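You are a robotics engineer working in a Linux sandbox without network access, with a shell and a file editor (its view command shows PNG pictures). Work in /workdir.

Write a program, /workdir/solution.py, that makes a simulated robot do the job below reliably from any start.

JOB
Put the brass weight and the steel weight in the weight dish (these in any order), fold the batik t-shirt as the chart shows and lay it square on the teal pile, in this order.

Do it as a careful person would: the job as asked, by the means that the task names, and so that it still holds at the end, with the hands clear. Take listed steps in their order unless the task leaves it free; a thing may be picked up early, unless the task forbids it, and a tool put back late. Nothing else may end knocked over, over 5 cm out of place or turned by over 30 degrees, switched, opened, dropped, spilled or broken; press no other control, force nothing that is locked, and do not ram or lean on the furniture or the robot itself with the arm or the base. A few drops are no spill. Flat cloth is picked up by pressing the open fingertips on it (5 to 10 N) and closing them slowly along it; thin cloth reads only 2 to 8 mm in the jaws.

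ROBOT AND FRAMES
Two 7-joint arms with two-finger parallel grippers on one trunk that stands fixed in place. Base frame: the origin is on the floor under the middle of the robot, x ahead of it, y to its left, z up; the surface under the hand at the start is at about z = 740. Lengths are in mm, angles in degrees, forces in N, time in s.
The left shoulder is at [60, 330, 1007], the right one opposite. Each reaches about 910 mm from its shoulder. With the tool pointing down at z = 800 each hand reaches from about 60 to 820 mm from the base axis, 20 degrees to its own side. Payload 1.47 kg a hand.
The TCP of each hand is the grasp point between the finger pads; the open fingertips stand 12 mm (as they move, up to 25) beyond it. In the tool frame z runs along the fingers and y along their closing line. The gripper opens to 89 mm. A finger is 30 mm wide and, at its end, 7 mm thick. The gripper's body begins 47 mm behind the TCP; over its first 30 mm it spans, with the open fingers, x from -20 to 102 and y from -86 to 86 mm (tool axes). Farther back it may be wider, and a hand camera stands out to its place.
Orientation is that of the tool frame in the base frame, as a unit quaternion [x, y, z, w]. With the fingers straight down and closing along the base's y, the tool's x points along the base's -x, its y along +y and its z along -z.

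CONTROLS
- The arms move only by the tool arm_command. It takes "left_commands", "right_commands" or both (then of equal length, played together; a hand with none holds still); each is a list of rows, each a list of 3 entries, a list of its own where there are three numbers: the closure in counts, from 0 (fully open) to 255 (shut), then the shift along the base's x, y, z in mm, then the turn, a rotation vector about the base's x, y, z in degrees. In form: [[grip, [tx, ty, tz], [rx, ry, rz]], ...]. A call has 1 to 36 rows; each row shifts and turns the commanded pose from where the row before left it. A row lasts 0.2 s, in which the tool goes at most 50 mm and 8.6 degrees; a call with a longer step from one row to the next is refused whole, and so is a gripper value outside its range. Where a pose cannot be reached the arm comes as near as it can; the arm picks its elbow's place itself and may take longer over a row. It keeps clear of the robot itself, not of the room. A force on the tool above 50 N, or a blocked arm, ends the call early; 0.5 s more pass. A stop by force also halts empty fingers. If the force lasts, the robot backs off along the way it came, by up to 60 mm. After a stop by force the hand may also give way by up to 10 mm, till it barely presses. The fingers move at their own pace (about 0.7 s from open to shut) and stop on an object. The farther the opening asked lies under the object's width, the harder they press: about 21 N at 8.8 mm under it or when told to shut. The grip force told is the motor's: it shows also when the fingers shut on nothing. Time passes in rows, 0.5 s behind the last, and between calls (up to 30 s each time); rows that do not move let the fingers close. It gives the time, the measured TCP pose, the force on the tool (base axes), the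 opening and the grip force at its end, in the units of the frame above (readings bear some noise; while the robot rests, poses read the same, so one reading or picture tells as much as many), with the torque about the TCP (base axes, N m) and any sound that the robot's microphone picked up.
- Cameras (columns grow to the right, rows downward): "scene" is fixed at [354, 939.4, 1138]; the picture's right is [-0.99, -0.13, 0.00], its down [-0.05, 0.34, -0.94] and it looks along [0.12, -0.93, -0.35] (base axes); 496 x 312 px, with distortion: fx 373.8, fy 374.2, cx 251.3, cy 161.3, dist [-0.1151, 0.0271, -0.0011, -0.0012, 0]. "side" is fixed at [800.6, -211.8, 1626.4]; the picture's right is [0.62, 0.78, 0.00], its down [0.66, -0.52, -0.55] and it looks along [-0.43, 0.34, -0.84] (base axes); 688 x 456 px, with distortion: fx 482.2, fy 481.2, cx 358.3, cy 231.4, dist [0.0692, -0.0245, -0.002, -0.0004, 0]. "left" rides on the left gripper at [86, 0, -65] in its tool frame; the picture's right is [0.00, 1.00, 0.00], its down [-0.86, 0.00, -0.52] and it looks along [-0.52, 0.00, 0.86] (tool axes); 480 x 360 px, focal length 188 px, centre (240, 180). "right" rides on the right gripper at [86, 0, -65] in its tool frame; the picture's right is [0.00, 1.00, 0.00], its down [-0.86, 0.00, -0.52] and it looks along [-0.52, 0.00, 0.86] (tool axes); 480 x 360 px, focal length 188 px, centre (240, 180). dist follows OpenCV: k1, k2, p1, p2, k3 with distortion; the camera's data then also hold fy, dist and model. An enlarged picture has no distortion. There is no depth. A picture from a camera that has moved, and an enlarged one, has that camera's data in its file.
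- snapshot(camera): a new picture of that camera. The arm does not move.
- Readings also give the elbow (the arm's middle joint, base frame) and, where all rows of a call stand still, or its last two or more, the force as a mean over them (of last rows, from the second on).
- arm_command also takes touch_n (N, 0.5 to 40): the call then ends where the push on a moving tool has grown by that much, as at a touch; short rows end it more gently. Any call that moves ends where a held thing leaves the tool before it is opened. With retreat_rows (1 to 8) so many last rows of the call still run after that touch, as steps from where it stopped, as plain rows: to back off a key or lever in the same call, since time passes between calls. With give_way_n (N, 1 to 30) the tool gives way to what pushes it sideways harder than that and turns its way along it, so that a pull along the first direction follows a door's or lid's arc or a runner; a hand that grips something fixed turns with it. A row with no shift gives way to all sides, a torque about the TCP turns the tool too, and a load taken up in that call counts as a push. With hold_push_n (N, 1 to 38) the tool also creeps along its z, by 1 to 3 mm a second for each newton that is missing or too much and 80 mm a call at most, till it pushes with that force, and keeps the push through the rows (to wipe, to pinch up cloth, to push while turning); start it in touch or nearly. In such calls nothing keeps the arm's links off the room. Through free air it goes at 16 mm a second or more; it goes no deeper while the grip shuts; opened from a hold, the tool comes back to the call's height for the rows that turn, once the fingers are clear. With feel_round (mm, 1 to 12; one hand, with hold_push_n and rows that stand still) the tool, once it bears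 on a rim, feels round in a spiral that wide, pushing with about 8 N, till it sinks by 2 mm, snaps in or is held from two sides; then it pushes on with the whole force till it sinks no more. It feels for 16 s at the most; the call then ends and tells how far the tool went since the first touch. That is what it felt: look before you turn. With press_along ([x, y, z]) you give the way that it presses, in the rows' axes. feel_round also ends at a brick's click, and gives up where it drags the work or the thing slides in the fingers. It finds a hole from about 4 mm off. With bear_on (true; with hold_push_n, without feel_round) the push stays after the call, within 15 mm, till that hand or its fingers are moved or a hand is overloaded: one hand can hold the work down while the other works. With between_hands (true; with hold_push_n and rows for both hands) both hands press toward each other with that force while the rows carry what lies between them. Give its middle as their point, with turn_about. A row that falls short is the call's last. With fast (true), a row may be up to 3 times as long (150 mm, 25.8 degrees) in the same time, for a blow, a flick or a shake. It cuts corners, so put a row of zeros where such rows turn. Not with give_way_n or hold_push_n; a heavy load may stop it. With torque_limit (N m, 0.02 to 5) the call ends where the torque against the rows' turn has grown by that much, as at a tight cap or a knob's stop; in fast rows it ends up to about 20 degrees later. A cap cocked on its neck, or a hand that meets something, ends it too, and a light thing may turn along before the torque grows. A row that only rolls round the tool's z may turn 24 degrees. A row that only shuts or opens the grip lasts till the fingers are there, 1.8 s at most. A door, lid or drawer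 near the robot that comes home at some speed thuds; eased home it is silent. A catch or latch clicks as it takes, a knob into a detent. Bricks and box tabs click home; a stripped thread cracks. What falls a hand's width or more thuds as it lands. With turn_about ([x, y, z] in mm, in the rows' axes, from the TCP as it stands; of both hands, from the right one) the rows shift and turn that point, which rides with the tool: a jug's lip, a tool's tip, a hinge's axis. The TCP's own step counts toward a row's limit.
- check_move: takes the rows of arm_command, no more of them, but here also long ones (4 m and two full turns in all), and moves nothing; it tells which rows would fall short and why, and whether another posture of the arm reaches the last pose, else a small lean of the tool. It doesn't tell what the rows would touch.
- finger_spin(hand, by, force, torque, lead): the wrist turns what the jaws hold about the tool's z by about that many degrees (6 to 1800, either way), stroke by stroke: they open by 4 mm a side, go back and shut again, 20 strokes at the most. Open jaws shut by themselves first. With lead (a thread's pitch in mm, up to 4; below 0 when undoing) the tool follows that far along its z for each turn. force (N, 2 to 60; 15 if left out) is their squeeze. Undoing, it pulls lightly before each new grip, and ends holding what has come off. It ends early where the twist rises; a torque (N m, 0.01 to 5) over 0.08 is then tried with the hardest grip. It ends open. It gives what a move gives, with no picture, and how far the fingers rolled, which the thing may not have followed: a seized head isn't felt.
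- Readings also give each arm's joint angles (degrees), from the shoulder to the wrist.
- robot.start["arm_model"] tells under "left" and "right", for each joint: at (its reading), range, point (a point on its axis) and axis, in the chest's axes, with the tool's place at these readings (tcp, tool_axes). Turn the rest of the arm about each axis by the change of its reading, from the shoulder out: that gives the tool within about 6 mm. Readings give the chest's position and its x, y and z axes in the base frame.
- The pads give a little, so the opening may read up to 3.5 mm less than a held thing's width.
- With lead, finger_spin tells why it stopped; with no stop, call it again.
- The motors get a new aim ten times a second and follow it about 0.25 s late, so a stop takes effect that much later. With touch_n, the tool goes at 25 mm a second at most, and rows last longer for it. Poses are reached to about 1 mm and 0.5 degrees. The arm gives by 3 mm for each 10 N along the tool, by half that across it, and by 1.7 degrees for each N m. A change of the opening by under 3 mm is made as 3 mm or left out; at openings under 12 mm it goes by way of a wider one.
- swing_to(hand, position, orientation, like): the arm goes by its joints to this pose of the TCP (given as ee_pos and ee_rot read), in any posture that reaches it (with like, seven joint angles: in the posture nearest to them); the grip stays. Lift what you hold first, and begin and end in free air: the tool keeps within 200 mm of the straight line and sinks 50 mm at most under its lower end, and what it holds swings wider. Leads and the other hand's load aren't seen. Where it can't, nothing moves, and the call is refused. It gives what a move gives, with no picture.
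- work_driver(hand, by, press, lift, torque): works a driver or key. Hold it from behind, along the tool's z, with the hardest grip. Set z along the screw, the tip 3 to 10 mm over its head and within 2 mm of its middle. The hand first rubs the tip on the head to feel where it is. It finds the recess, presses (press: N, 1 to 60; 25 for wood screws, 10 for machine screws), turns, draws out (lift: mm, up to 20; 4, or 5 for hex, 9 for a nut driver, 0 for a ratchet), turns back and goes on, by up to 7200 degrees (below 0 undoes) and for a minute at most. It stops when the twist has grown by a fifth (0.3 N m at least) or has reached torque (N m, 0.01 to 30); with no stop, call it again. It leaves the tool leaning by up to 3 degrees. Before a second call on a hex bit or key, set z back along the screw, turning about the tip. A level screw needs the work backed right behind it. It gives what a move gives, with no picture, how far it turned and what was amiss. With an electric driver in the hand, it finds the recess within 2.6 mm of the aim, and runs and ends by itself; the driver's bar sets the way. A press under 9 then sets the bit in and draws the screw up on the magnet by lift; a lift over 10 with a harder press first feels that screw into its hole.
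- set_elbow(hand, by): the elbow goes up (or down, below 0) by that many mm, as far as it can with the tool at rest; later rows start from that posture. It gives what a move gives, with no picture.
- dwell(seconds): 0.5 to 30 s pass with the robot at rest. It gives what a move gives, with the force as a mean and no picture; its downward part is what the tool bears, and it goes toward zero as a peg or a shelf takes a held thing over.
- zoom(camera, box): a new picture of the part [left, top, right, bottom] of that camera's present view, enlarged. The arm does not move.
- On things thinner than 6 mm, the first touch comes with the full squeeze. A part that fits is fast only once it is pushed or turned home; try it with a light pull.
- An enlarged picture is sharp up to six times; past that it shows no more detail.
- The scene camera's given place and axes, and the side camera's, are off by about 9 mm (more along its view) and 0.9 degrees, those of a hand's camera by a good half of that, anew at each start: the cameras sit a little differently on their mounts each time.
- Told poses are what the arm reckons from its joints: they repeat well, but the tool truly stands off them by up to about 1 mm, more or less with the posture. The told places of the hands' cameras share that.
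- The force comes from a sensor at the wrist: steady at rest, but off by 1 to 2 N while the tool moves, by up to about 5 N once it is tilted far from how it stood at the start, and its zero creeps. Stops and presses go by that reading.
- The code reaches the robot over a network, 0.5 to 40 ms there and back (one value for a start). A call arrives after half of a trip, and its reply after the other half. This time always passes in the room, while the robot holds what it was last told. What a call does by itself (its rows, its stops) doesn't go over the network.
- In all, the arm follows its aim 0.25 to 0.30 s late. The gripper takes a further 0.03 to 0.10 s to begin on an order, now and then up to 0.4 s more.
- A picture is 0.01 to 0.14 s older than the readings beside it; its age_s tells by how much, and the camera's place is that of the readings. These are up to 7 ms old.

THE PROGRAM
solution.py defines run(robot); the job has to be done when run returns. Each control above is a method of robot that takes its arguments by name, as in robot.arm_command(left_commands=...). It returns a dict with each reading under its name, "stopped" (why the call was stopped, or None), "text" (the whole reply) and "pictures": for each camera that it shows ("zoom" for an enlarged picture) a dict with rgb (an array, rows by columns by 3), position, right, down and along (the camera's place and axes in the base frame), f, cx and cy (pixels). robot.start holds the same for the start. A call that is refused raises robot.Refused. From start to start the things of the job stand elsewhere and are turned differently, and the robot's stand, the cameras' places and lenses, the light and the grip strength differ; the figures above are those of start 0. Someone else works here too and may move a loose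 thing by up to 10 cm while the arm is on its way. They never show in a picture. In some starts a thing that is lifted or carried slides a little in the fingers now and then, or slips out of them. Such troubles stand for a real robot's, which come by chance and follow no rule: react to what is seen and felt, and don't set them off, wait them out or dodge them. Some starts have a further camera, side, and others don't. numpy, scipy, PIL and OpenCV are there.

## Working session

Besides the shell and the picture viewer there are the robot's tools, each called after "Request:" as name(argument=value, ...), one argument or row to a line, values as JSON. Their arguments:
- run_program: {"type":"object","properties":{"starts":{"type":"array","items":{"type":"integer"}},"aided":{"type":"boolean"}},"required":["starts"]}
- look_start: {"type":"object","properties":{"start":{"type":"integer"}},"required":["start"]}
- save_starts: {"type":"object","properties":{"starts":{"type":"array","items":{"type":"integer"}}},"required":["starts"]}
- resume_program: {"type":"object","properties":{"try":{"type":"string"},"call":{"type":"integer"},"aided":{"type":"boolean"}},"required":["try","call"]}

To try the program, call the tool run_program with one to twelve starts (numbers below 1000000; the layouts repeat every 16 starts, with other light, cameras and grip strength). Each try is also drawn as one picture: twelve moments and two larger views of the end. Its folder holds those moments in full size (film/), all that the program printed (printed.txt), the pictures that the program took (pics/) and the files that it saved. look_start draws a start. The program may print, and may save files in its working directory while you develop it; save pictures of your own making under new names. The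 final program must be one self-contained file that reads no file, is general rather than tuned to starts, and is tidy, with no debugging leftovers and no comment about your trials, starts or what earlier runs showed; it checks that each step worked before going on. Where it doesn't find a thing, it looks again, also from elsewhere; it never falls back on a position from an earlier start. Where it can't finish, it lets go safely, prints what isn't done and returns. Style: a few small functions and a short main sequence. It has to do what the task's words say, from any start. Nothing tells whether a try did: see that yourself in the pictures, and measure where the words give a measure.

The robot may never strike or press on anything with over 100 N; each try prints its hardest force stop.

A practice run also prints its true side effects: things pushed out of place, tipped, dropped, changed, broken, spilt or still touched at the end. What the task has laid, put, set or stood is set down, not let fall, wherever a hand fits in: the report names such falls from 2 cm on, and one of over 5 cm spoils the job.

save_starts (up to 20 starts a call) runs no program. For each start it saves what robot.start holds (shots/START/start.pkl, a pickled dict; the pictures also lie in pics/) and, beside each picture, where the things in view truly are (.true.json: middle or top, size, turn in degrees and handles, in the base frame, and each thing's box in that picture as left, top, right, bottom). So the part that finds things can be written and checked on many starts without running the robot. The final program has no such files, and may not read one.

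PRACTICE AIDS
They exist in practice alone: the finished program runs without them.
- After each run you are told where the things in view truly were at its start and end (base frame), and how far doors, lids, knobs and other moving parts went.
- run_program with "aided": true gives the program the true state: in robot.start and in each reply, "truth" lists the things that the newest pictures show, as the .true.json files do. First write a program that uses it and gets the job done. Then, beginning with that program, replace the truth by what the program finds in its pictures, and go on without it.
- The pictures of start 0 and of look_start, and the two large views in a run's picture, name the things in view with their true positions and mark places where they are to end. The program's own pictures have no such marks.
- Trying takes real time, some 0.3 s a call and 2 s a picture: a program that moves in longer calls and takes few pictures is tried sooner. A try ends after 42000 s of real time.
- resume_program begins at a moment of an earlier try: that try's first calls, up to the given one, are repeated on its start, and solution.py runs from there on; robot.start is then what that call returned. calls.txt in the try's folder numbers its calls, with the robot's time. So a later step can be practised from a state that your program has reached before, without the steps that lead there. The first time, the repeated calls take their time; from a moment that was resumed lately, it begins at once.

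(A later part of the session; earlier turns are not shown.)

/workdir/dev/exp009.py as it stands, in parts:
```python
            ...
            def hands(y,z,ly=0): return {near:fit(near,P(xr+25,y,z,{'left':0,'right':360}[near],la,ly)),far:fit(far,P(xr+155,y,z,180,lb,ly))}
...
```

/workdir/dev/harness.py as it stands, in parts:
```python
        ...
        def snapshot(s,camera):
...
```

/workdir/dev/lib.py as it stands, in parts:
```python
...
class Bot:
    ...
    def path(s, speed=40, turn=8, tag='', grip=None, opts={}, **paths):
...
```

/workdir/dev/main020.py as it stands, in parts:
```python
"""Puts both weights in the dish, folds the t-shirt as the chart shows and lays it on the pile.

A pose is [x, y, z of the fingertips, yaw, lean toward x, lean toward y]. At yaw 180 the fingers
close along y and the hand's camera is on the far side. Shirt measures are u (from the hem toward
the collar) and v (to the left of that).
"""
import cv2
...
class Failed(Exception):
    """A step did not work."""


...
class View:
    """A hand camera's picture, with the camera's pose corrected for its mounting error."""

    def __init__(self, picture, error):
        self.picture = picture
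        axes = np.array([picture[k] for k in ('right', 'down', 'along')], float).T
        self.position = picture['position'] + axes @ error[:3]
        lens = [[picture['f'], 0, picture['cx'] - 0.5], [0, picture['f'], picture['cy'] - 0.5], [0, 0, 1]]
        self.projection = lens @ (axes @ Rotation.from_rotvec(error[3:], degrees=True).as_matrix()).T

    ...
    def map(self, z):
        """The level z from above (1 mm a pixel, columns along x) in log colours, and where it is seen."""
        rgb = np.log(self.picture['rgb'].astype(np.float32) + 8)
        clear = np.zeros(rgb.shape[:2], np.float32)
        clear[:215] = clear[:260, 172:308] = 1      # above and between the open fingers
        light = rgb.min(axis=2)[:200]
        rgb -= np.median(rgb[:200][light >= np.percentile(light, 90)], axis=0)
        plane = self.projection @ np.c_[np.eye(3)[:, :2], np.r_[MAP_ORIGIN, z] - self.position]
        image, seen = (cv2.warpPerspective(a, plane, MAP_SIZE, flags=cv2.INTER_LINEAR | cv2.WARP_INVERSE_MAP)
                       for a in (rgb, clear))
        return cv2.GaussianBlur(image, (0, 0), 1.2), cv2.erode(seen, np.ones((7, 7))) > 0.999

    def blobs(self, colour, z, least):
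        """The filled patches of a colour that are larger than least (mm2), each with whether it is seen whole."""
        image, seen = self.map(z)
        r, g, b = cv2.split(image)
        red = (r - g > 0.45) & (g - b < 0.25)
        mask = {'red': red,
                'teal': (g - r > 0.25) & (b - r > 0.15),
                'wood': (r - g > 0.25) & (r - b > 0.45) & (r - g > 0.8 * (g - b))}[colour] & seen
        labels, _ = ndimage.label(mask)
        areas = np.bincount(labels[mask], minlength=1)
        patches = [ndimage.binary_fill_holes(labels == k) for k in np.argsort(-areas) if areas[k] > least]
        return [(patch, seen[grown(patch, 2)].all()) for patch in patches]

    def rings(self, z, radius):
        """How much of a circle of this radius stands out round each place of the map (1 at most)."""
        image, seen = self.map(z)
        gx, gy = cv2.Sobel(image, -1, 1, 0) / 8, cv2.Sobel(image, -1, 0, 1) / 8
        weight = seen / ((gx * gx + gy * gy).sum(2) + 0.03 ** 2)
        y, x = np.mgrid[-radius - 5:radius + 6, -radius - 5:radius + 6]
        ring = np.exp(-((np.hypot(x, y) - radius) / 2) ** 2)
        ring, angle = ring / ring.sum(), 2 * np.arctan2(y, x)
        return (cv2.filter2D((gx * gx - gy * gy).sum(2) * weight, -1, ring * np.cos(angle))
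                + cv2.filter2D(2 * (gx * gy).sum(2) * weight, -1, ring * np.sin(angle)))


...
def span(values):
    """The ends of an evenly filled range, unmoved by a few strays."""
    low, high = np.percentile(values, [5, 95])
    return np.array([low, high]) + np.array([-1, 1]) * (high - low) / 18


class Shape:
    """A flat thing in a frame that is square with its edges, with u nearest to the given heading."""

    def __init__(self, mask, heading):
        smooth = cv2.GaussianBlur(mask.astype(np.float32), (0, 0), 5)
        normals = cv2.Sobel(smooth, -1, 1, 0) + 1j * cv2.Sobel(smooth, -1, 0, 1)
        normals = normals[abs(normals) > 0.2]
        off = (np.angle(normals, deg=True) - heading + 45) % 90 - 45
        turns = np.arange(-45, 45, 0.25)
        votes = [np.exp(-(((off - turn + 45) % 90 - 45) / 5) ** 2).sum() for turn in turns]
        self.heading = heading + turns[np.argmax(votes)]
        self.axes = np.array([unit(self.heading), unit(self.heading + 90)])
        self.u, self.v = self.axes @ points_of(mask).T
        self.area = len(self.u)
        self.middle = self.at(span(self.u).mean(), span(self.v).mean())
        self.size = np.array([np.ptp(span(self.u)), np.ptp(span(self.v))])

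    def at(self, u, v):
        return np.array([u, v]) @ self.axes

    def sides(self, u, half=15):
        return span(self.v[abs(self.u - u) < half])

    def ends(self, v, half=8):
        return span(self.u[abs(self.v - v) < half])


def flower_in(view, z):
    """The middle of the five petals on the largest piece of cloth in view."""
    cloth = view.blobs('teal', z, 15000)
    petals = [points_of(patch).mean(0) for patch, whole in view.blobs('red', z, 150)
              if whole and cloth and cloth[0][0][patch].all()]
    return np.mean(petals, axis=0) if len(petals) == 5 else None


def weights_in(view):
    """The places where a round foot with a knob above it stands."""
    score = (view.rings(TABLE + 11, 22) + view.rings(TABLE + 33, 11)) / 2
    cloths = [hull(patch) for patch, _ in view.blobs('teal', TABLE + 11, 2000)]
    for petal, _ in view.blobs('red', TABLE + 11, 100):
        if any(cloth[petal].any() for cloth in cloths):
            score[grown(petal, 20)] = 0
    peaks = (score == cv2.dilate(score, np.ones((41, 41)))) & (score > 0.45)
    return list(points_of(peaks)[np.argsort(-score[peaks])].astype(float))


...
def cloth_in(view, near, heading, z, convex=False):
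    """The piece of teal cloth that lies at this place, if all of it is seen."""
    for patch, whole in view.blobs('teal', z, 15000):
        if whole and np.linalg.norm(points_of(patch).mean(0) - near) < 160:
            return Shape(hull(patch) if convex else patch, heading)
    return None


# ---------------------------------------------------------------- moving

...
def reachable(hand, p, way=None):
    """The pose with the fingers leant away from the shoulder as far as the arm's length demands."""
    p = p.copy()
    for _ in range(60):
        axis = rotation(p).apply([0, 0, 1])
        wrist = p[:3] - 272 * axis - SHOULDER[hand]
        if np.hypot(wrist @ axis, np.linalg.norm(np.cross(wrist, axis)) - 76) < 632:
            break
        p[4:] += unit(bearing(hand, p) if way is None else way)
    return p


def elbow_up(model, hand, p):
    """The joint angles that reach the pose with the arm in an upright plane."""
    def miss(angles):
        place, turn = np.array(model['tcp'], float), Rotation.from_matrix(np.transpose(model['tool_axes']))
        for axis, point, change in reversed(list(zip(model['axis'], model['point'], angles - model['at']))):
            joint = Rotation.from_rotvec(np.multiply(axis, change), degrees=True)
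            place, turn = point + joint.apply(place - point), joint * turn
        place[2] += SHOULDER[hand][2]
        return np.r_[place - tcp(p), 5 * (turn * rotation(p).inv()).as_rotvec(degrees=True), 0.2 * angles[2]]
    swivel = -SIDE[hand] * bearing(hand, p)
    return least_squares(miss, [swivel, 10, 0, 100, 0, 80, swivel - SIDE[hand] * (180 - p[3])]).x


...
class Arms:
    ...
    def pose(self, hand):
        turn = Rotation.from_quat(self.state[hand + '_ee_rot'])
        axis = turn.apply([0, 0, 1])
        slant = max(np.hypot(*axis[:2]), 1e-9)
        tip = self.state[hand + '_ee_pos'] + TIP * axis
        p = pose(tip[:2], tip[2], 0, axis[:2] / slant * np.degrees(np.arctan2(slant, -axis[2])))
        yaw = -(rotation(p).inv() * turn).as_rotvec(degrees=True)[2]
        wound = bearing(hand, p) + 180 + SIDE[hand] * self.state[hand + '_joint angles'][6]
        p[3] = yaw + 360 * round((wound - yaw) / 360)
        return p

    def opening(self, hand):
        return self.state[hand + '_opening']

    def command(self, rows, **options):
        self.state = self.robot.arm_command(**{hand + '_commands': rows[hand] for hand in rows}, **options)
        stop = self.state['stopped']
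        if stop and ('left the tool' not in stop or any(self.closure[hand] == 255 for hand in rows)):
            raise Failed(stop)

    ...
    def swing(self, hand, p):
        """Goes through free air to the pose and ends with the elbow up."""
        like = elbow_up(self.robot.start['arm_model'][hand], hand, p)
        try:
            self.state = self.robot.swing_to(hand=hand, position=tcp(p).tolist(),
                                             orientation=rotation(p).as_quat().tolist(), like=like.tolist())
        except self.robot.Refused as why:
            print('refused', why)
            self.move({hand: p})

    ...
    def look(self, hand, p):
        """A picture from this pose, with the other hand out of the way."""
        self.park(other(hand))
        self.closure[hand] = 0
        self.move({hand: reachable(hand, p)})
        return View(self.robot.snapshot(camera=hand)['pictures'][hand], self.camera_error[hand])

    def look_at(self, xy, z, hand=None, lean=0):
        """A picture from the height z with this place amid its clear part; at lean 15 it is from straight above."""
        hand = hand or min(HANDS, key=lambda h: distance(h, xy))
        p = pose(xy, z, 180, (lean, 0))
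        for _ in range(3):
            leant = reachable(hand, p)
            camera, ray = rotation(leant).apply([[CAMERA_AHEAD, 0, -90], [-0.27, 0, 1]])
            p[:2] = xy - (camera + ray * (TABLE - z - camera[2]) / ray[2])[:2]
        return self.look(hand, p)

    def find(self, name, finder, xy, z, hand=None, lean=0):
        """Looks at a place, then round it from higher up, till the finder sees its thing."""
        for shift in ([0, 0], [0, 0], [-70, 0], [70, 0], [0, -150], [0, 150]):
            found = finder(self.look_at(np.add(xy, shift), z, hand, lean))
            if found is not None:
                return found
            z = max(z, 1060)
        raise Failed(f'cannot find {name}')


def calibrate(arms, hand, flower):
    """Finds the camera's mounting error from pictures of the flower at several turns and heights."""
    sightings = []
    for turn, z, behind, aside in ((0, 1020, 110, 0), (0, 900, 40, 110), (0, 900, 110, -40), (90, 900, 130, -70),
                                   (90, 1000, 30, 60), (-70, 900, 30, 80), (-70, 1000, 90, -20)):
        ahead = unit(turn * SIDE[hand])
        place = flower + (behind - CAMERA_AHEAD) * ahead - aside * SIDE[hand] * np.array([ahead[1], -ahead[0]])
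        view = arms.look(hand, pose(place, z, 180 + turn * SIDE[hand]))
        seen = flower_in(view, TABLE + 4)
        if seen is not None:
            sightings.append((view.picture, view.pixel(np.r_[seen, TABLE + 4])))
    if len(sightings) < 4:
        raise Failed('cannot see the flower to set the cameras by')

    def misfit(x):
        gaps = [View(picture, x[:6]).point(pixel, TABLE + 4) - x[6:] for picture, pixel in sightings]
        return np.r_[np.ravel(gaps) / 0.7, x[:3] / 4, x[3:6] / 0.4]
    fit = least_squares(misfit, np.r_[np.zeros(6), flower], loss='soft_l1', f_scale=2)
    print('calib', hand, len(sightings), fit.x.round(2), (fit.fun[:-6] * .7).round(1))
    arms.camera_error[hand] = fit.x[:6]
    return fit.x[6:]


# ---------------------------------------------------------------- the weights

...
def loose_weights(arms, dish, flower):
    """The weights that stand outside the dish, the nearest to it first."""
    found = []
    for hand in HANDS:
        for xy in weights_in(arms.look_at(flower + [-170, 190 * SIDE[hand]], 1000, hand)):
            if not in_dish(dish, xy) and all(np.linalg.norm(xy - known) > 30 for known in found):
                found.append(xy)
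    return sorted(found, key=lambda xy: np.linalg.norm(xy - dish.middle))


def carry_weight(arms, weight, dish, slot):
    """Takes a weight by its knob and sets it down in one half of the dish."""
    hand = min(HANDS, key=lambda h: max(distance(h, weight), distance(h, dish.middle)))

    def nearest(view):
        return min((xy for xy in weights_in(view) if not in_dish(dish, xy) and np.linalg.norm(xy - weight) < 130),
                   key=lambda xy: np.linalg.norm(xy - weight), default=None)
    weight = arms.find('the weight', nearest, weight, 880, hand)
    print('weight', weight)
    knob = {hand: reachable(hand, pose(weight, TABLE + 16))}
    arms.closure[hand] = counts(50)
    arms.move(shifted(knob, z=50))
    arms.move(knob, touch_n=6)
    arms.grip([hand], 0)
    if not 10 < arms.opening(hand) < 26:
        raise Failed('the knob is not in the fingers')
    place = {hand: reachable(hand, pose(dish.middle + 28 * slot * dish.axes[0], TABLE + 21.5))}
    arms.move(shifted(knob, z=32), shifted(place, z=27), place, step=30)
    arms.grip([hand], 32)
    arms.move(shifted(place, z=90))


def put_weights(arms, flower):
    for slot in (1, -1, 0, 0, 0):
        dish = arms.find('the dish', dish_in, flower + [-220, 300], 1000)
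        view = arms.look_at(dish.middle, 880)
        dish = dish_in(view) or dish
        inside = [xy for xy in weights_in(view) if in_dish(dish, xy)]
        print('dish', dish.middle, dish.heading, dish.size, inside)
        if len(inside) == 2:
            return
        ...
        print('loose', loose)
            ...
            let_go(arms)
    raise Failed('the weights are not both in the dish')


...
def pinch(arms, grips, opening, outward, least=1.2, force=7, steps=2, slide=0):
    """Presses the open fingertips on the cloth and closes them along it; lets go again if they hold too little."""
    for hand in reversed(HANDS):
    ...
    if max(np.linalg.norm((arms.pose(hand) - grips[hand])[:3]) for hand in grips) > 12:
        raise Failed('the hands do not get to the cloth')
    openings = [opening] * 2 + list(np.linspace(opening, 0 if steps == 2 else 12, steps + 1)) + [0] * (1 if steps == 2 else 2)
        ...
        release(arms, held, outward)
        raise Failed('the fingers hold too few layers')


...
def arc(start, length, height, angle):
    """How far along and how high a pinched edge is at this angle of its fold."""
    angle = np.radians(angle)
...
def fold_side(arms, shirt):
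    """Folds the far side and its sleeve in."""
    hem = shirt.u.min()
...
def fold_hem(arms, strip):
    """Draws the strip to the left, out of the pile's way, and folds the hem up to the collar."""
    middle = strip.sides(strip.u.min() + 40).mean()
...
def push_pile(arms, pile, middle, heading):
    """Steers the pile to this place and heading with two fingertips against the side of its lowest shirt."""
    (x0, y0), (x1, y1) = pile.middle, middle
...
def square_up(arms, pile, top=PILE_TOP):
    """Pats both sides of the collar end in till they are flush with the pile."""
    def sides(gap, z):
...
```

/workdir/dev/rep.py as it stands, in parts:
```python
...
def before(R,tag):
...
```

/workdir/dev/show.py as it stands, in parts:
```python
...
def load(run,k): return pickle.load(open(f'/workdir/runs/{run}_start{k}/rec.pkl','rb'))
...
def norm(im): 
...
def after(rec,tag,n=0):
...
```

```bash
cd /workdir
python - <<'E'
src=open('dev/main020.py').read()
head=src[:src.index('# ---------------------------------------------------------------- moving')]
open('/tmp/head.py','w').write(head)
E
cat > dev/main.py <<'E'
"""Puts both weights in the dish, folds the t-shirt as the chart shows and lays it on the pile.

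A pose is [x, y, z of the fingertips, yaw, lean toward x, lean toward y]. At yaw 180 the fingers
close along y and the hand's camera is on the far side. Shirt measures are u (from the hem toward
the collar) and v (to the left of that).
"""
from collections import namedtuple
from contextlib import contextmanager, suppress

import cv2
import numpy as np
from scipy import ndimage
from scipy.interpolate import CubicHermiteSpline
from scipy.optimize import least_squares
from scipy.spatial.transform import Rotation

HANDS = ('left', 'right')
SIDE = {'left': 1, 'right': -1}
SHOULDER = {hand: np.array([60, 330 * SIDE[hand], 1007.0]) for hand in HANDS}
TIP = 25.0                  # nearly shut fingertips beyond the TCP
CAMERA_AHEAD = 86.0
SHUT, STILL = 255, [0, 0, 0]
TABLE = 740.0
PILE_TOP = TABLE + 42
CHART_SIZE, CHART_TOLERANCE = np.array([220, 180]), 17
FOLD_WIDTH = 176.0          # between the side folds, which bulge to the chart's width
SHARED_Y = -280.0           # how far to the right both hands can work side by side
MAP_ORIGIN, MAP_SIZE = np.array([100, -850]), (850, 1450)

# How the cloth lies: its heading, length and width, its outline's height and the height to look from.
Stage = namedtuple('Stage', 'heading size level eye')
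SPREAD = Stage(0, (450, 505), TABLE + 2, 1110)
TURNED = Stage(-90, (450, 342), TABLE + 4, 1060)
STRIP = Stage(-90, (450, 190), TABLE + 6, 960)
PACKET = Stage(-90, (225, 192), TABLE + 10, 960)
PILE = Stage(0, CHART_SIZE, PILE_TOP - 10, 990)
STACK = Stage(0, CHART_SIZE, PILE_TOP + 8, 1020)

K = dict(op=50, off=7, slide=0.5, steps=9, spread=0, fend=-7, short=44, D=45, force=7, tilt=8, pat=7)


class Failed(Exception):
    """A step did not work."""


def unit(angle):
    return np.array([np.cos(np.radians(angle)), np.sin(np.radians(angle))])


# ---------------------------------------------------------------- seeing

class View:
    """A hand camera's picture, with the camera's pose corrected for its mounting error."""

    def __init__(self, picture, error):
        self.picture = picture
        axes = np.array([picture[k] for k in ('right', 'down', 'along')], float).T
        self.position = picture['position'] + axes @ error[:3]
        lens = [[picture['f'], 0, picture['cx'] - 0.5], [0, picture['f'], picture['cy'] - 0.5], [0, 0, 1]]
        self.projection = lens @ (axes @ Rotation.from_rotvec(error[3:], degrees=True).as_matrix()).T

    def pixel(self, point):
        p = self.projection @ (point - self.position)
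        return p[:2] / p[2]

    def point(self, pixel, z):
        ray = np.linalg.solve(self.projection, np.r_[pixel, 1])
        return (self.position + ray * (z - self.position[2]) / ray[2])[:2]

    def map(self, z):
        """The level z from above (1 mm a pixel, columns along x) in log colours, and where it is seen."""
        rgb = np.log(self.picture['rgb'].astype(np.float32) + 8)
        clear = np.zeros(rgb.shape[:2], np.float32)
        clear[:215] = clear[:260, 172:308] = 1      # above and between the open fingers
        light = rgb.min(axis=2)[:200]
        rgb -= np.median(rgb[:200][light >= np.percentile(light, 90)], axis=0)
        plane = self.projection @ np.c_[np.eye(3)[:, :2], np.r_[MAP_ORIGIN, z] - self.position]
        image, seen = (cv2.warpPerspective(a, plane, MAP_SIZE, flags=cv2.INTER_LINEAR | cv2.WARP_INVERSE_MAP)
                       for a in (rgb, clear))
        return cv2.GaussianBlur(image, (0, 0), 1.2), cv2.erode(seen, np.ones((7, 7))) > 0.999

    def blobs(self, colour, z, least):
        """The filled patches of a colour that are larger than least (mm2), each with whether it is seen whole."""
        image, seen = self.map(z)
        r, g, b = cv2.split(image)
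        mask = {'red': (r - g > 0.45) & (g - b < 0.25),
                'teal': (g - r > 0.25) & (b - r > 0.15),
                'wood': (r - g > 0.25) & (r - b > 0.45) & (r - g > 0.8 * (g - b))}[colour] & seen
        labels, _ = ndimage.label(mask)
        areas = np.bincount(labels[mask], minlength=1)
        patches = [ndimage.binary_fill_holes(labels == k) for k in np.argsort(-areas) if areas[k] > least]
        return [(patch, seen[grown(patch, 2)].all()) for patch in patches]

    def rings(self, z, radius):
        """How much of a circle of this radius stands out round each place of the map (1 at most)."""
        image, seen = self.map(z)
        gx, gy = cv2.Sobel(image, -1, 1, 0) / 8, cv2.Sobel(image, -1, 0, 1) / 8
        weight = seen / ((gx * gx + gy * gy).sum(2) + 0.03 ** 2)
        y, x = np.mgrid[-radius - 5:radius + 6, -radius - 5:radius + 6]
        ring = np.exp(-((np.hypot(x, y) - radius) / 2) ** 2)
        ring, angle = ring / ring.sum(), 2 * np.arctan2(y, x)
        return (cv2.filter2D((gx * gx - gy * gy).sum(2) * weight, -1, ring * np.cos(angle))
                + cv2.filter2D(2 * (gx * gy).sum(2) * weight, -1, ring * np.sin(angle)))


def grown(mask, by):
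    return cv2.dilate(mask.astype(np.uint8), np.ones((2 * by + 1, 2 * by + 1))) > 0


def points_of(mask):
    return np.argwhere(mask)[:, ::-1] + MAP_ORIGIN


def hull(mask):
    outline = cv2.convexHull(cv2.findNonZero(mask.astype(np.uint8)))
    return cv2.fillConvexPoly(np.zeros(mask.shape, np.uint8), outline, 1) > 0


def span(values):
    """The ends of an evenly filled range, unmoved by a few strays."""
    if len(values) == 0:
        raise Failed('the cloth does not have the shape that it should')
    low, high = np.percentile(values, [5, 95])
    return np.array([low, high]) + np.array([-1, 1]) * (high - low) / 18


class Shape:
    """A flat thing in a frame that is square with its edges, with u nearest to the given heading."""

    def __init__(self, mask, heading):
        smooth = cv2.GaussianBlur(mask.astype(np.float32), (0, 0), 5)
        normals = cv2.Sobel(smooth, -1, 1, 0) + 1j * cv2.Sobel(smooth, -1, 0, 1)
        off = np.angle(normals[abs(normals) > 0.2], deg=True) - heading
        turns = np.arange(-45, 45, 0.25)
        votes = [np.exp(-(((off - turn + 45) % 90 - 45) / 5) ** 2).sum() for turn in turns]
        self.heading = heading + turns[np.argmax(votes)]
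        self.axes = np.array([unit(self.heading), unit(self.heading + 90)])
        self.points = points_of(mask)
        self.u, self.v = self.axes @ self.points.T
        self.middle = self.at(span(self.u).mean(), span(self.v).mean())
        self.size = np.array([np.ptp(self.u), np.ptp(self.v)])

    def at(self, u, v):
        return np.array([u, v]) @ self.axes

    def sides(self, u, half=15):
        return span(self.v[abs(self.u - u) < half])

    def ends(self, v, half=8):
        return span(self.u[abs(self.v - v) < half])

    def fits(self, size, within=40):
        return (abs(self.size - size) < within).all()


def flower_in(view, z=TABLE + 4):
    """The middle of the five petals on the largest piece of cloth in view."""
    cloth = view.blobs('teal', z, 15000)
    petals = [points_of(patch).mean(0) for patch, whole in view.blobs('red', z, 150)
              if whole and cloth and cloth[0][0][patch].all()]
    return np.mean(petals, axis=0) if len(petals) == 5 else None


def weights_in(view):
    """The places where a round foot with a knob above it stands."""
    score = (view.rings(TABLE + 11, 22) + view.rings(TABLE + 33, 11)) / 2
    cloths = [hull(patch) for patch, _ in view.blobs('teal', TABLE + 11, 2000)]
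    for petal, _ in view.blobs('red', TABLE + 11, 100):
        if any(cloth[petal].any() for cloth in cloths):
            score[grown(petal, 20)] = 0
    peaks = (score == cv2.dilate(score, np.ones((41, 41)))) & (score > 0.45)
    return list(points_of(peaks)[np.argsort(-score[peaks])].astype(float))


def dish_in(view):
    for patch, whole in view.blobs('wood', TABLE + 20, 3000):
        for dish in (Shape(hull(patch), heading) for heading in (90, 0)):
            if whole and dish.fits((140, 85), 22):
                return dish
    return None


def cloth_in(view, near, stage):
    """The piece of teal cloth that lies at this place, if all of it is seen."""
    for patch, whole in view.blobs('teal', stage.level, 15000):
        if whole and np.linalg.norm(points_of(patch).mean(0) - near) < 160:
            return Shape(hull(patch) if stage.size is CHART_SIZE else patch, stage.heading)
    return None


# ---------------------------------------------------------------- moving

def pose(xy, z, yaw=180, lean=(0, 0)):
    return np.array([*xy, z, yaw, *lean], float)


def shifted(poses, xy=(0, 0), z=0):
    return {hand: p + pose(xy, z, 0) for hand, p in poses.items()}


def rotation(p):
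    return Rotation.from_rotvec([p[5], -p[4], 0], degrees=True) * Rotation.from_euler('yz', [180, p[3]], degrees=True)


def tcp(p):
    return p[:3] - TIP * rotation(p).apply([0, 0, 1])


def bearing(hand, p):
    return np.degrees(np.arctan2(*(p[:2] - SHOULDER[hand][:2])[::-1]))


def distance(hand, xy):
    return np.linalg.norm(xy - SHOULDER[hand][:2])


def reachable(hand, p, way=None):
    """The pose with the fingers leant away from the shoulder as far as the arm's length demands."""
    p = p.copy()
    for _ in range(60):
        axis = rotation(p).apply([0, 0, 1])
        wrist = p[:3] - 272 * axis - SHOULDER[hand]
        if np.hypot(wrist @ axis, np.linalg.norm(np.cross(wrist, axis)) - 76) < 632:
            break
        p[4:] += unit(bearing(hand, p) if way is None else way)
    return p


def elbow_up(model, hand, p):
    """The joint angles that reach the pose with the arm in an upright plane."""
    def miss(angles):
        place, turn = np.array(model['tcp'], float), Rotation.from_matrix(np.transpose(model['tool_axes']))
        for axis, point, change in reversed(list(zip(model['axis'], model['point'], angles - model['at']))):
            joint = Rotation.from_rotvec(np.multiply(axis, change), degrees=True)
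            place, turn = point + joint.apply(place - point), joint * turn
        place[2] += SHOULDER[hand][2]
        return np.r_[place - tcp(p), 5 * (turn * rotation(p).inv()).as_rotvec(degrees=True), 0.2 * angles[2]]
    swivel = -SIDE[hand] * bearing(hand, p)
    return least_squares(miss, [swivel, 10, 0, 100, 0, 80, swivel - SIDE[hand] * (180 - p[3])]).x


def counts(opening):
    return int(round(SHUT * (1 - opening / 89)))


class Arms:
    """The two arms and their cameras. Poses go in as {hand: pose}."""

    def __init__(self, robot):
        self.robot = robot
        self.state = robot.start
        self.closure = {hand: 0 for hand in HANDS}
        self.camera_error = {hand: np.zeros(6) for hand in HANDS}
        self.trail = []

    def pose(self, hand):
        turn = Rotation.from_quat(self.state[hand + '_ee_rot'])
        axis = turn.apply([0, 0, 1])
        slant = max(np.hypot(*axis[:2]), 1e-9)
        tip = self.state[hand + '_ee_pos'] + TIP * axis
        p = pose(tip[:2], tip[2], 0, axis[:2] / slant * np.degrees(np.arctan2(slant, -axis[2])))
        yaw = -(rotation(p).inv() * turn).as_rotvec(degrees=True)[2]
        wound = bearing(hand, p) + 180 + SIDE[hand] * self.state[hand + '_joint angles'][6]
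        p[3] = yaw + 360 * round((wound - yaw) / 360)
        return p

    def poses(self, hands):
        return {hand: self.pose(hand) for hand in hands}

    def miss(self, poses):
        return max(np.linalg.norm((self.pose(hand) - p)[:3]) for hand, p in poses.items())

    def opening(self, hand):
        return self.state[hand + '_opening']

    def command(self, rows, **options):
        try:
            self.state = self.robot.arm_command(**{hand + '_commands': rows[hand] for hand in rows}, **options)
        except self.robot.Refused as why:
            raise Failed(why) from None
        stop = self.state['stopped'] or ''
        holding = any(self.closure[hand] == SHUT for hand in rows)
        if stop and (holding if 'left the tool' in stop else 'touch_n' not in options):
            raise Failed(stop)

    def move(self, *waypoints, step=45, **options):
        """Takes the hands through the waypoints by at most step mm a row."""
        self.trail += waypoints
        last = self.poses(waypoints[0])
        rows = {hand: [] for hand in last}
        for goal in waypoints:
            count = int(max(max(np.linalg.norm(tcp(goal[hand]) - tcp(last[hand])) / step,
                                np.linalg.norm((goal[hand] - last[hand])[3:]) / 7.5) for hand in last)) + 1
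            for hand in last:
                way = np.linspace(last[hand], goal[hand], count + 1)
                rows[hand] += [[self.closure[hand], (tcp(b) - tcp(a)).tolist(),
                                (rotation(b) * rotation(a).inv()).as_rotvec(degrees=True).tolist()]
                               for a, b in zip(way, way[1:])]
            last = goal
        for first in range(0, max(map(len, rows.values())), 36):
            self.command({hand: rows[hand][first:first + 36] for hand in rows}, **options)

    def retrace(self):
        """Goes back to where the trail begins, the way the hands came."""
        reached = np.argmin([self.miss(poses) for poses in self.trail])
        with suppress(Failed):
            self.move(*self.trail[max(reached - 1, 0)::-1], step=30)

    def rise(self, hands, by):
        self.move({hand: reachable(hand, p) for hand, p in shifted(self.poses(hands), z=by).items()}, step=20)

    def swing(self, hand, p):
        """Goes through free air to the pose and ends with the elbow up."""
        like = elbow_up(self.robot.start['arm_model'][hand], hand, p)
        try:
            self.state = self.robot.swing_to(hand=hand, position=tcp(p).tolist(),
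                                             orientation=rotation(p).as_quat().tolist(), like=like.tolist())
        except self.robot.Refused:
            self.move({hand: p})

    def grip(self, hands, opening):
        self.closure.update({hand: counts(opening) for hand in hands})
        self.command({hand: [[self.closure[hand], STILL, STILL]] for hand in hands})

    def let_go(self):
        """Opens the hands and lifts them clear."""
        with suppress(Failed):
            self.grip(HANDS, 45)
            for hand in HANDS:
                self.rise([hand], max(0, 880 - self.pose(hand)[2]))

    def park(self, hand):
        rest = pose((340, 480 * SIDE[hand]), 960)
        if self.miss({hand: rest}) > 20:
            self.swing(hand, rest)

    def view(self, hand):
        return View(self.robot.snapshot(camera=hand)['pictures'][hand], self.camera_error[hand])

    def look(self, hand, p):
        """A picture from this pose, with the other hand out of the way."""
        self.park('left' if hand == 'right' else 'right')
        self.closure[hand] = 0
        self.move({hand: reachable(hand, p)})
        return self.view(hand)

    def look_at(self, xy, z, hand=None, lean=0):
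        """A picture from the height z with this place amid its clear part; at lean 15 it is from straight above."""
        hand = hand or min(HANDS, key=lambda h: distance(h, xy))
        p = pose(xy, z, 180, (lean, 0))
        for _ in range(3):
            camera, ray = rotation(reachable(hand, p)).apply([[CAMERA_AHEAD, 0, -90], [-0.27, 0, 1]])
            p[:2] = xy - (camera + ray * (TABLE - z - camera[2]) / ray[2])[:2]
        return self.look(hand, p)

    def find(self, name, finder, xy, z, hand=None, lean=0):
        """Looks at a place, then round it from higher up, till the finder sees its thing."""
        for shift in ([0, 0], [0, 0], [-70, 0], [70, 0], [0, -150], [0, 150]):
            found = finder(self.look_at(np.add(xy, shift), z, hand, lean))
            if found is not None:
                return found
            z = max(z, 1060)
        raise Failed(f'cannot find {name}')


def calibrate(arms, hand, flower):
    """Finds the camera's mounting error from pictures of the flower at several turns and heights."""
    sightings = []
    for turn, z, behind, aside in ((0, 1020, 110, 0), (0, 900, 40, 110), (0, 900, 110, -40), (90, 900, 130, -70),
                                   (90, 1000, 30, 60), (-70, 900, 30, 80), (-70, 1000, 90, -20)):
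        ahead = turn * SIDE[hand]
        place = flower + (behind - CAMERA_AHEAD) * unit(ahead) + aside * SIDE[hand] * unit(ahead + 90)
        view = arms.look(hand, pose(place, z, 180 + ahead))
        seen = flower_in(view)
        if seen is not None:
            sightings.append((view.picture, view.pixel(np.r_[seen, TABLE + 4])))
    if len(sightings) < 4:
        raise Failed('cannot see the flower to set the cameras by')

    def misfit(x):
        gaps = [View(picture, x[:6]).point(pixel, TABLE + 4) - x[6:] for picture, pixel in sightings]
        return np.r_[np.ravel(gaps) / 0.7, x[:3] / 4, x[3:6] / 0.4]
    fit = least_squares(misfit, np.r_[np.zeros(6), flower], loss='soft_l1', f_scale=2)
    arms.camera_error[hand] = fit.x[:6]
    return fit.x[6:]


def get_ready(arms):
    """Finds the flower on the spread shirt, sets both cameras by it and gives its place."""
    for hand in HANDS:
        arms.park(hand)
    flower = arms.find('the t-shirt', flower_in, np.array([560, -50]), 1060, 'right', 15)
    for hand in HANDS:
        flower = calibrate(arms, hand, flower)
    return flower


# ---------------------------------------------------------------- the weights

def in_dish(dish, xy):
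    return (abs(dish.axes @ (xy - dish.middle)) < [50, 25]).all()


def loose_weights(arms, dish, flower, z):
    """The weights that stand outside the dish, the nearest to it first."""
    found = []
    for hand in HANDS:
        for xy in weights_in(arms.look_at(flower + [-170, 190 * SIDE[hand]], z, hand)):
            if not in_dish(dish, xy) and all(np.linalg.norm(xy - known) > 30 for known in found):
                found.append(xy)
    return sorted(found, key=lambda xy: np.linalg.norm(xy - dish.middle))


def take_weight(arms, hand, near, dish):
    """Looks at a weight closely and grips its knob."""
    def nearest(view):
        return min((xy for xy in weights_in(view) if not in_dish(dish, xy) and np.linalg.norm(xy - near) < 130),
                   key=lambda xy: np.linalg.norm(xy - near), default=None)
    knob = {hand: reachable(hand, pose(arms.find('the weight', nearest, near, 880, hand), TABLE + 16))}
    arms.closure[hand] = counts(50)
    arms.move(shifted(knob, z=50))
    arms.move(knob, touch_n=6)
    if arms.miss(knob) > 5:
        raise Failed('the fingers do not get round the knob')
    arms.grip([hand], 0)
    if not 10 < arms.opening(hand) < 26:
        raise Failed('the knob is not in the fingers')
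    return knob


def carry_weight(arms, weight, dish, half):
    """Carries a weight low over the table and sets it down in one half of the dish."""
    hand = min(HANDS, key=lambda h: max(distance(h, weight), distance(h, dish.middle)))
    knob = take_weight(arms, hand, weight, dish)
    place = {hand: reachable(hand, pose(dish.middle + 28 * half * dish.axes[0], TABLE + 21))}
    arms.trail = [knob]
    try:
        arms.move(shifted(knob, z=32), shifted(place, z=27), step=30)
        arms.move(place, touch_n=6)
        if arms.miss(place) > 12:
            raise Failed('the weight does not go down into the dish')
    except Failed:
        if arms.opening(hand) > 18:
            arms.retrace()
        raise
    arms.grip([hand], 32)
    arms.move(shifted(place, z=90))


def put_weights(arms, flower):
    for eye in (1000, 1000, 1000, 1050, 960, 1000, 1050):
        dish = arms.find('the dish', dish_in, flower + [-220, 300], 1000)
        view = arms.look_at(dish.middle, 880)
        dish = dish_in(view) or dish
        inside = [xy for xy in weights_in(view) if in_dish(dish, xy)]
        if len(inside) == 2:
            return
        half = -1 if inside and (inside[0] - dish.middle) @ dish.axes[0] > 0 else 1
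        try:
            for weight in loose_weights(arms, dish, flower, eye)[:1]:
                carry_weight(arms, weight, dish, half)
        except Failed:
            arms.let_go()
    raise Failed('the weights are not both in the dish')


# ---------------------------------------------------------------- folding

def find_cloth(arms, near, stage):
    return arms.find('the cloth', lambda view: cloth_in(view, near, stage), near, stage.eye, 'right', 15)


def release(arms, way, stroke=45):
    """Opens the fingers, strokes the pinched edge flat along the way it was laid and lifts the hands."""
    arms.grip(HANDS, 22)
    arms.move(shifted(arms.poses(HANDS), stroke * way), step=20)
    arms.rise(HANDS, 80)


@contextmanager
def pinched(arms, grips, opening, outward, least=1.2, stages=(), slide=0):
    """Presses the open fingertips on the cloth and closes them along it; lays it back if the carrying fails.

    The fingers pass the openings in stages, while the hands follow them outward by the share slide.
    """
    for hand in reversed(HANDS):
        arms.swing(hand, reachable(hand, shifted(grips, (0, 60 * SIDE[hand]), 120)[hand]))
    arms.closure.update({hand: counts(opening) for hand in HANDS})
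    arms.move(shifted(grips, z=70), grips)
    if arms.miss(grips) > 12:
        raise Failed('the hands do not get to the cloth')
    openings = [opening] * 3 + (list(stages) or [opening / 2]) + [0, 0]
    shifts = np.diff(np.maximum(openings + [0], 8)) * slide / 2
    rows = [[counts(o), [*(outward * s), 0], STILL] for o, s in zip(openings, shifts)]
    arms.closure.update({hand: SHUT for hand in HANDS})
    arms.command({hand: rows for hand in HANDS}, hold_push_n=K['force'] if len(stages) else 7, press_along=[0, 0, -1])
    arms.trail = [shifted(arms.poses(HANDS), z=8)]
    try:
        if min(map(arms.opening, HANDS)) < least:
            raise Failed('the fingers hold too few layers')
        yield
    except Failed:
        arms.retrace()
        release(arms, outward)
        raise


def arc(start, length, end, angle):
    """How far along and how high a pinched edge is at this angle of its fold."""
    angle = np.radians(angle)
    return length * (1 - np.cos(angle)) / 2, start + (end - start) * angle / np.pi + 0.4 * length * np.sin(angle)


def leant(hand, xy, z, yaw, lean, way, tilt=(0, 0)):
    """A pose that leans about the fingers' closing line, with their lower corners at the height z."""
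    return reachable(hand, pose(xy, z + 15 * np.sin(np.radians(lean)), yaw, lean * way + tilt))


def abreast(xy, z, heading, gap, leans, left_turn=180, tilt=0):
    """Both hands side by side across a strip of cloth, closing along the heading and leaning apart."""
    along, across = unit(heading), unit(heading + 90)
    return {'left': leant('left', xy - gap * across, z, heading + 90 + left_turn, leans[0], across, tilt * along),
            'right': leant('right', xy + gap * across, z, heading + 270, leans[1], -across, tilt * along)}


def turn_face_down(arms, shirt):
    """Lifts the shirt by its left fold line and lays it across the table, back up and with that side folded in."""
    middle = shirt.sides(shirt.u.min() + 100, 60).mean()
    crease = middle + FOLD_WIDTH / 2 + 2
    hem, top = shirt.ends(crease)
    half = (top - hem - 29) / 2
    start, centre = shirt.at(hem + 18 + half, crease), shirt.at(hem, middle)
    far = pose(shirt.at(top - 11, crease), TABLE + 10, 180, 20 * shirt.axes[0])
    slant = np.linalg.norm(reachable('right', far, shirt.heading)[4:])
    lift, end = np.array([min(start[0], 490), start[1] - 60]), np.array([max(centre[0] + 25, 318), centre[1]])

    def line(xy, z, heading, lean=20):
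        along = unit(heading)
        return {'left': leant('left', xy - half * along, TABLE + z, 180 + heading, 0, along),
                'right': leant('right', xy + half * along, TABLE + z, 180 + heading, lean, along)}
    with pinched(arms, line(start, 6, shirt.heading, slant), 32, shirt.axes[1]):
        arms.move(line(start - [0, 10], 50, shirt.heading, slant), line(lift, 220, shirt.heading - 10),
                  line(lift - [0, 30], 345, -30), line(end + [322, 0], 350, -75), line(end + [352, 0], 345, -90), step=35)
        arms.move(*[line(end + [x, 0], z, -90) for x, z in ((332, 315), (222, 210), (42, 47), (0, 12))], step=25)
    release(arms, unit(180))
    return end + [160, 0]


def fold_side(arms, shirt):
    """Folds the far side and its sleeve in."""
    near, far = shirt.sides(shirt.u.min() + 40)
    hem, tip = shirt.ends(far - 25)[0], shirt.v.max()
    cuff = shirt.u[shirt.v > tip - 12].mean() - 4
    way = -shirt.axes[1]
    grips = {'left': shirt.at(hem + 20, far - 11), 'right': shirt.at(cuff, tip - 11)}
    widths = {'left': far - near, 'right': tip - shirt.sides(cuff, 25)[0]}

    def at(angle):
        arcs = {hand: arc(TABLE + 6, 2 * (widths[hand] - FOLD_WIDTH) - 64, TABLE + 13, angle) for hand in HANDS}
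        return {hand: reachable(hand, pose(grips[hand] + along * way, z, 180 + shirt.heading))
                for hand, (along, z) in arcs.items()}
    with pinched(arms, at(0), 30, -way):
        arms.move(*[at(angle) for angle in range(15, 181, 15)], step=35)
    release(arms, way)
    return shirt.at(hem + 220, near + FOLD_WIDTH / 2 + 14)


def find_collar(arms, strip, reckoned):
    """The (u, v) between the collar's tips, from each camera's side of the strip; as reckoned if these disagree."""
    tips, sides = [], []
    for hand, side in zip(HANDS, (0, 1)):
        patches = arms.view(hand).blobs('teal', STRIP.level, 2000)
        u, v = strip.axes @ np.vstack([points_of(patch) for patch, _ in patches] or [strip.at(*reckoned)]).T
        close = (abs(u - reckoned[0]) < 100) & (abs(v - reckoned[1]) < 140)
        tips.append(u[close].max(initial=reckoned[0] - 100))
        with suppress(Failed):
            sides.append(span(v[close & (abs(u - tips[-1] + 45) < 12)])[side])
    if len(sides) == 2 and abs(np.ptp(sides) - FOLD_WIDTH) < 30 and np.ptp(tips) < 25:
        return np.array([np.mean(tips), np.mean(sides)])
    return reckoned


def fold_hem(arms, strip):
    """Draws the strip to the left, out of the pile's way, and folds the hem up to the collar."""
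    middle = strip.sides(strip.u.min() + 40).mean()
    grip = np.array([np.mean([strip.ends(middle + v)[0] for v in (-65, 65)]) + 15, middle])
    collar = np.array([strip.u.max(), strip.sides(grip[0] + 385).mean()])
    draw = max(12, SHARED_Y + 138 - strip.at(*collar)[1])

    def at(angle, back, collar, turn=0):
        along, z = arc(TABLE + 10, collar[0] - K['short'] - grip[0] + back, TABLE + 13, angle)
        xy = strip.at(grip[0] - back + along, grip[1] + (collar[1] - grip[1]) * angle / 180)
        return abreast(xy, z, strip.heading + turn, 70, (3 + 7 * min(1, angle / 90), 2), left_turn=0)
    with pinched(arms, at(0, 0, collar), 42, -strip.axes[0]):
        lifted = [at(angle, 0, collar) for angle in (15, 30, 45)]
        collar[0] -= draw
        arms.move(*lifted, at(45, draw, collar), *[at(angle, draw - 12, collar) for angle in range(60, 121, 15)], step=35)
        seen = find_collar(arms, strip, collar)
        turn = np.degrees((seen[1] - collar[1]) / (strip.u.max() - grip[0]))
        arms.move(*[at(angle, draw - 12, seen, turn) for angle in range(135, 181, 15)], step=35)
    release(arms, strip.axes[0])
    return strip.at(seen[0] - 110, seen[1])


def fold(arms, step, shirt, before, after):
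    """Does one fold, anew if it left the shirt as it was, and gives the shirt as it lies then."""
    for _ in range(3):
        place = shirt.middle
        try:
            place = step(arms, shirt)
        except Failed:
            arms.let_go()
        shirt = find_cloth(arms, place, after)
        if shirt.fits(after.size):
            return shirt
        shirt = find_cloth(arms, shirt.middle, before)
        if not shirt.fits(before.size):
            break
    raise Failed('the t-shirt does not lie as the chart shows')


def fold_shirt(arms, flower):
    shirt = find_cloth(arms, flower - [40, 0], SPREAD)
    shirt = fold(arms, turn_face_down, shirt, SPREAD, TURNED)
    shirt = fold(arms, fold_side, shirt, TURNED, STRIP)
    return fold(arms, fold_hem, shirt, STRIP, PACKET)


# ---------------------------------------------------------------- the pile

def push_pile(arms, pile, middle, heading):
    """Steers the pile to this place and heading with two fingertips against the side of its lowest shirt."""
    (x0, y0), (x1, y1) = pile.middle, middle
    way = np.sign(y1 - y0)
    course = CubicHermiteSpline([0, 1], [x0, x1], np.tan(np.radians([pile.heading, heading])) * (y0 - y1))

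    def fingers(share, gap, z):
        turn = np.clip(np.degrees(np.arctan(course(share, 1) / (y0 - y1))), -40, 40)
        inward = way * unit(turn + 90)
        xy = [course(share), y0 + share * (y1 - y0)] + 3 * unit(turn) - (100 + gap) * inward
        return {'right': pose(xy, TABLE + z, 180 - 90 * way + turn, (17 - 3 * way) * inward)}
    arms.closure['right'] = 0
    arms.swing('right', fingers(0, 25, 110)['right'])
    arms.move(fingers(0, 25, -3))
    arms.move(*[fingers(share, 0, -3) for share in np.linspace(0, 1, 9)], step=16)
    arms.move(fingers(1, 30, 0))
    arms.move(fingers(1, 30, 130))


def slide_pile(arms, pile, middle, heading, stage):
    """Pushes the pile sideways till it is seen at this place, and gives it as it lies there."""
    for _ in range(3):
        if abs(pile.middle[1] - middle[1]) < 25:
            break
        try:
            push_pile(arms, pile, middle, heading)
        except Failed:
            arms.let_go()
        pile = find_cloth(arms, np.array([middle[0], (pile.middle[1] + 9 * middle[1]) / 10]), stage)
    if np.linalg.norm(pile.middle - middle) > 45 or abs(pile.heading - heading) > 25:
        raise Failed('the pile does not slide to where it should')
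    return pile


def shared_place(pile, flower):
    """Where to slide the pile so that both hands reach over it."""
    way = SHARED_Y - pile.middle[1]
    x = pile.middle[0] - way * np.tan(np.radians(pile.heading / 2))
    wanted = np.clip(x, max(420, flower[0] - 165), 480)
    return np.array([x + np.clip(wanted - x, -0.15 * abs(way), 0.15 * abs(way)), SHARED_Y])


def turn_onto_pile(arms, packet, pile, opening, least):
    """Lifts the folded shirt by its fold, lets its collar end down on the pile's and lays it back, turned over."""
    middle = packet.sides(packet.u.min() + 50, 25).mean()
    crease = packet.ends(middle, 70)[0]
    bite = opening - K['off']
    hang = 218 - bite

    def lifted(along, z, tilt=0):
        xy = packet.at(crease + bite - opening / 2 + along, middle)
        return abreast(xy, TABLE + z, packet.heading, 56 + K['spread'] * (z > 100), (16, 10), tilt=tilt)

    def over(ahead, z):
        centre = span(pile.v).mean()
        xy = pile.at(pile.ends(centre, 40)[0] + bite + K['fend'] + ahead, centre)
        return abreast(xy, PILE_TOP + z, pile.heading - 180, 56 + K['spread'], (17, 10))
    descent = [over(x * hang + K['D'] * lead, h * hang + 10) for x, h, lead in
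               ((0.7, 0.85, 1), (0.49, 0.7, 0.9), (0.23, 0.45, 0.7), (0.08, 0.24, 0.5), (0.01, 0.075, 0.35))]
    with pinched(arms, lifted(0, 26, K['tilt']), opening, -packet.axes[0], least, np.linspace(opening, 12, K['steps'] + 1)[1:], K['slide']):
        arms.move(lifted(10 + K['slide'] * (opening - 8) / 2, 60), lifted(0.6 * hang, hang), lifted(0.6 * hang, hang + 75), step=35)
        arms.move(over(hang + 65, hang + 30), over(hang + 65, 0.85 * hang + 10), step=40)
        arms.move(*descent[:3], step=28)
        arms.move(*descent[3:], over(0, 16), step=22)
    release(arms, -pile.axes[0], bite + 4)


def overhang(stack, pile):
    """How far the shirt stands out past the pile's ends and past its sides."""
    return abs((stack.points - pile.middle) @ pile.axes.T - [3, 0]).max(axis=0) - CHART_SIZE / 2


def pat_sides(arms, pile):
    """Pats both sides of the collar end in till they are flush with the pile."""
    def beside(gap, z):
        return abreast(pile.middle + 62 * pile.axes[0], PILE_TOP + z, pile.heading - 180, 103 + gap, (0, 0))
    for hand in reversed(HANDS):
        arms.swing(hand, beside(45, 110)[hand])
    arms.closure.update({hand: counts(50) for hand in HANDS})
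    arms.move(beside(45, -14))
    arms.move(beside(0, -14), beside(45, -14), step=12)
    arms.move(beside(45, 110))


def lay_on_pile(arms, packet, pile):
    """Turns the folded shirt onto the pile, with a deeper pinch if the last held too little."""
    for opening, least in ((K['op'], 5.5), (K['op'] + 8, 5.5), (K['op'] + 14, 1.2)):
        packet = find_cloth(arms, packet.middle, PACKET)
        if not packet.fits(PACKET.size):
            break
        try:
            turn_onto_pile(arms, packet, pile, opening, least)
            if overhang(find_cloth(arms, pile.middle, STACK), pile)[1] > K['pat']:
                pat_sides(arms, pile)
            return
        except Failed:
            arms.let_go()
    raise Failed('the t-shirt does not come up by its fold')


def stack_shirt(arms, packet, flower):
    """Slides the pile within reach of both hands, lays the shirt on it and slides it back to its place."""
    home = find_cloth(arms, find_cloth(arms, flower + [-130, -420], PILE._replace(eye=1080)).middle, PILE)
    pile = slide_pile(arms, home, shared_place(home, flower), 0, PILE)
    try:
        lay_on_pile(arms, packet, pile)
    finally:
        stack = find_cloth(arms, pile.middle, STACK)
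        back = slide_pile(arms, stack, home.middle, home.heading, STACK)
    if overhang(stack, pile).max() > CHART_TOLERANCE or not back.fits(CHART_SIZE, 2 * CHART_TOLERANCE):
        raise Failed('the t-shirt stands out over the pile')


def run(robot):
    arms = Arms(robot)
    to_do = ['put the weights in the dish', 'fold the t-shirt', 'lay it square on the pile']
    try:
        flower = get_ready(arms)
        put_weights(arms, flower)
        to_do.pop(0)
        packet = fold_shirt(arms, flower)
        to_do.pop(0)
        stack_shirt(arms, packet, flower)
    except Failed as why:
        arms.let_go()
        print(f'Not done: {"; ".join(to_do)} ({why}).')
E
python -c "
import sys; sys.path.insert(0,'dev'); import main"; wc -l dev/main.py; cat dev/dry.py | head -40; python - <<'E'
import pickle
s=pickle.load(open('/workdir/shots/0/start.pkl','rb')); print(s.keys()); print({k:v for k,v in s['pictures']['left'].items() if k!='rgb'})
E
```

```text
756 dev/main.py
import sys; sys.path.insert(0,'/workdir/dev')
import harness, main as M, numpy as np, cv2, traceback
def box(c,h,L,W):
    q=[np.array(c)+i*L/2*M.unit(h)+j*W/2*M.unit(h+90)-M.MAP_ORIGIN for i,j in((1,1),(1,-1),(-1,-1),(-1,1))]
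    return M.Shape(cv2.fillConvexPoly(np.zeros(M.MAP_SIZE[::-1],np.uint8),np.int32(np.round(q)),1)>0,h)
def dry(robot,cases,**K):
    R=harness.instrument(M,robot); M.K.update(K); print(M.K); M.mark=lambda *a:None
    M.TABLE+=48; cmd=M.Arms.command
    def command(a,rows,**o):
        o.pop('hold_push_n',None); o.pop('press_along',None); cmd(a,rows,**o)
    M.Arms.command=command; M.Arms.opening=lambda a,h:5
    a=M.Arms(R)
    for h in M.HANDS: a.park(h)
    for xs,yc,pile in cases:
        print('CASE',xs,yc,pile)
        try:
            a.park('left'); a.move({'right':M.pose((xs-40,yc),960,180,(15,0))})
            p=M.fold_hem(a,box((xs,yc),-90,446,185))
            a.park('left'); a.swing('right',M.pose(p-[40,0],960,180,(15,0)))
            M.lay_on_pile(a,box(p,-90,225,185),box(pile[:2],pile[2],215,178),M.TABLE+30)
        except Exception: traceback.print_exc(file=sys.stdout)
def pushes(robot):
    R=harness.instrument(M,robot); a=M.Arms(R)
    for h in M.HANDS: a.park(h)
    def cloth(near,z): 
        p=a.find('pile', lambda view: M.cloth_in(view, near, 0, 772, True), near, z, 'right', 15)
        print('SEEN',p.heading,p.middle,[(t['centre'],t['yaw']+90) for t in robot.snapshot(camera='right')['truth'] if 'folded' in t['name']]); return p
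    t=np.array({1:(514,-592),9:(479,-557),13:(561,-534),4:(358,-591)}[harness.start_no()%16])
    home=cloth(t,990); goal=home.middle+[0,75]; print('GOAL',goal,home.heading*.7)
    M.push_pile(a,home,goal,home.heading*.7); p=cloth(goal,990)
    M.push_pile(a,p,home.middle,home.heading); cloth(home.middle,990)
dict_keys(['stopped', 'text', 'time', 'left_ee_pos', 'left_ee_rot', 'left_force', 'left_moment', 'left_opening', 'left_finger_force', 'left_joint angles', 'left_elbow', 'right_ee_pos', 'right_ee_rot', 'right_force', 'right_moment', 'right_opening', 'right_finger_force', 'right_joint angles', 'right_elbow', 'chest position', 'chest axes', 'pictures', 'arm_model'])
{'position': array([ 405.5,  388.6, 1096.6]), 'right': array([4.e-04, 1.e+00, 5.e-04]), 'down': array([ 8.563e-01, -6.000e-04,  5.165e-01]), 'along': array([ 5.165e-01,  3.000e-04, -8.563e-01]), 'f': 188.2, 'cx': 240.0, 'cy': 180.0, 'age_s': 0.023}
```

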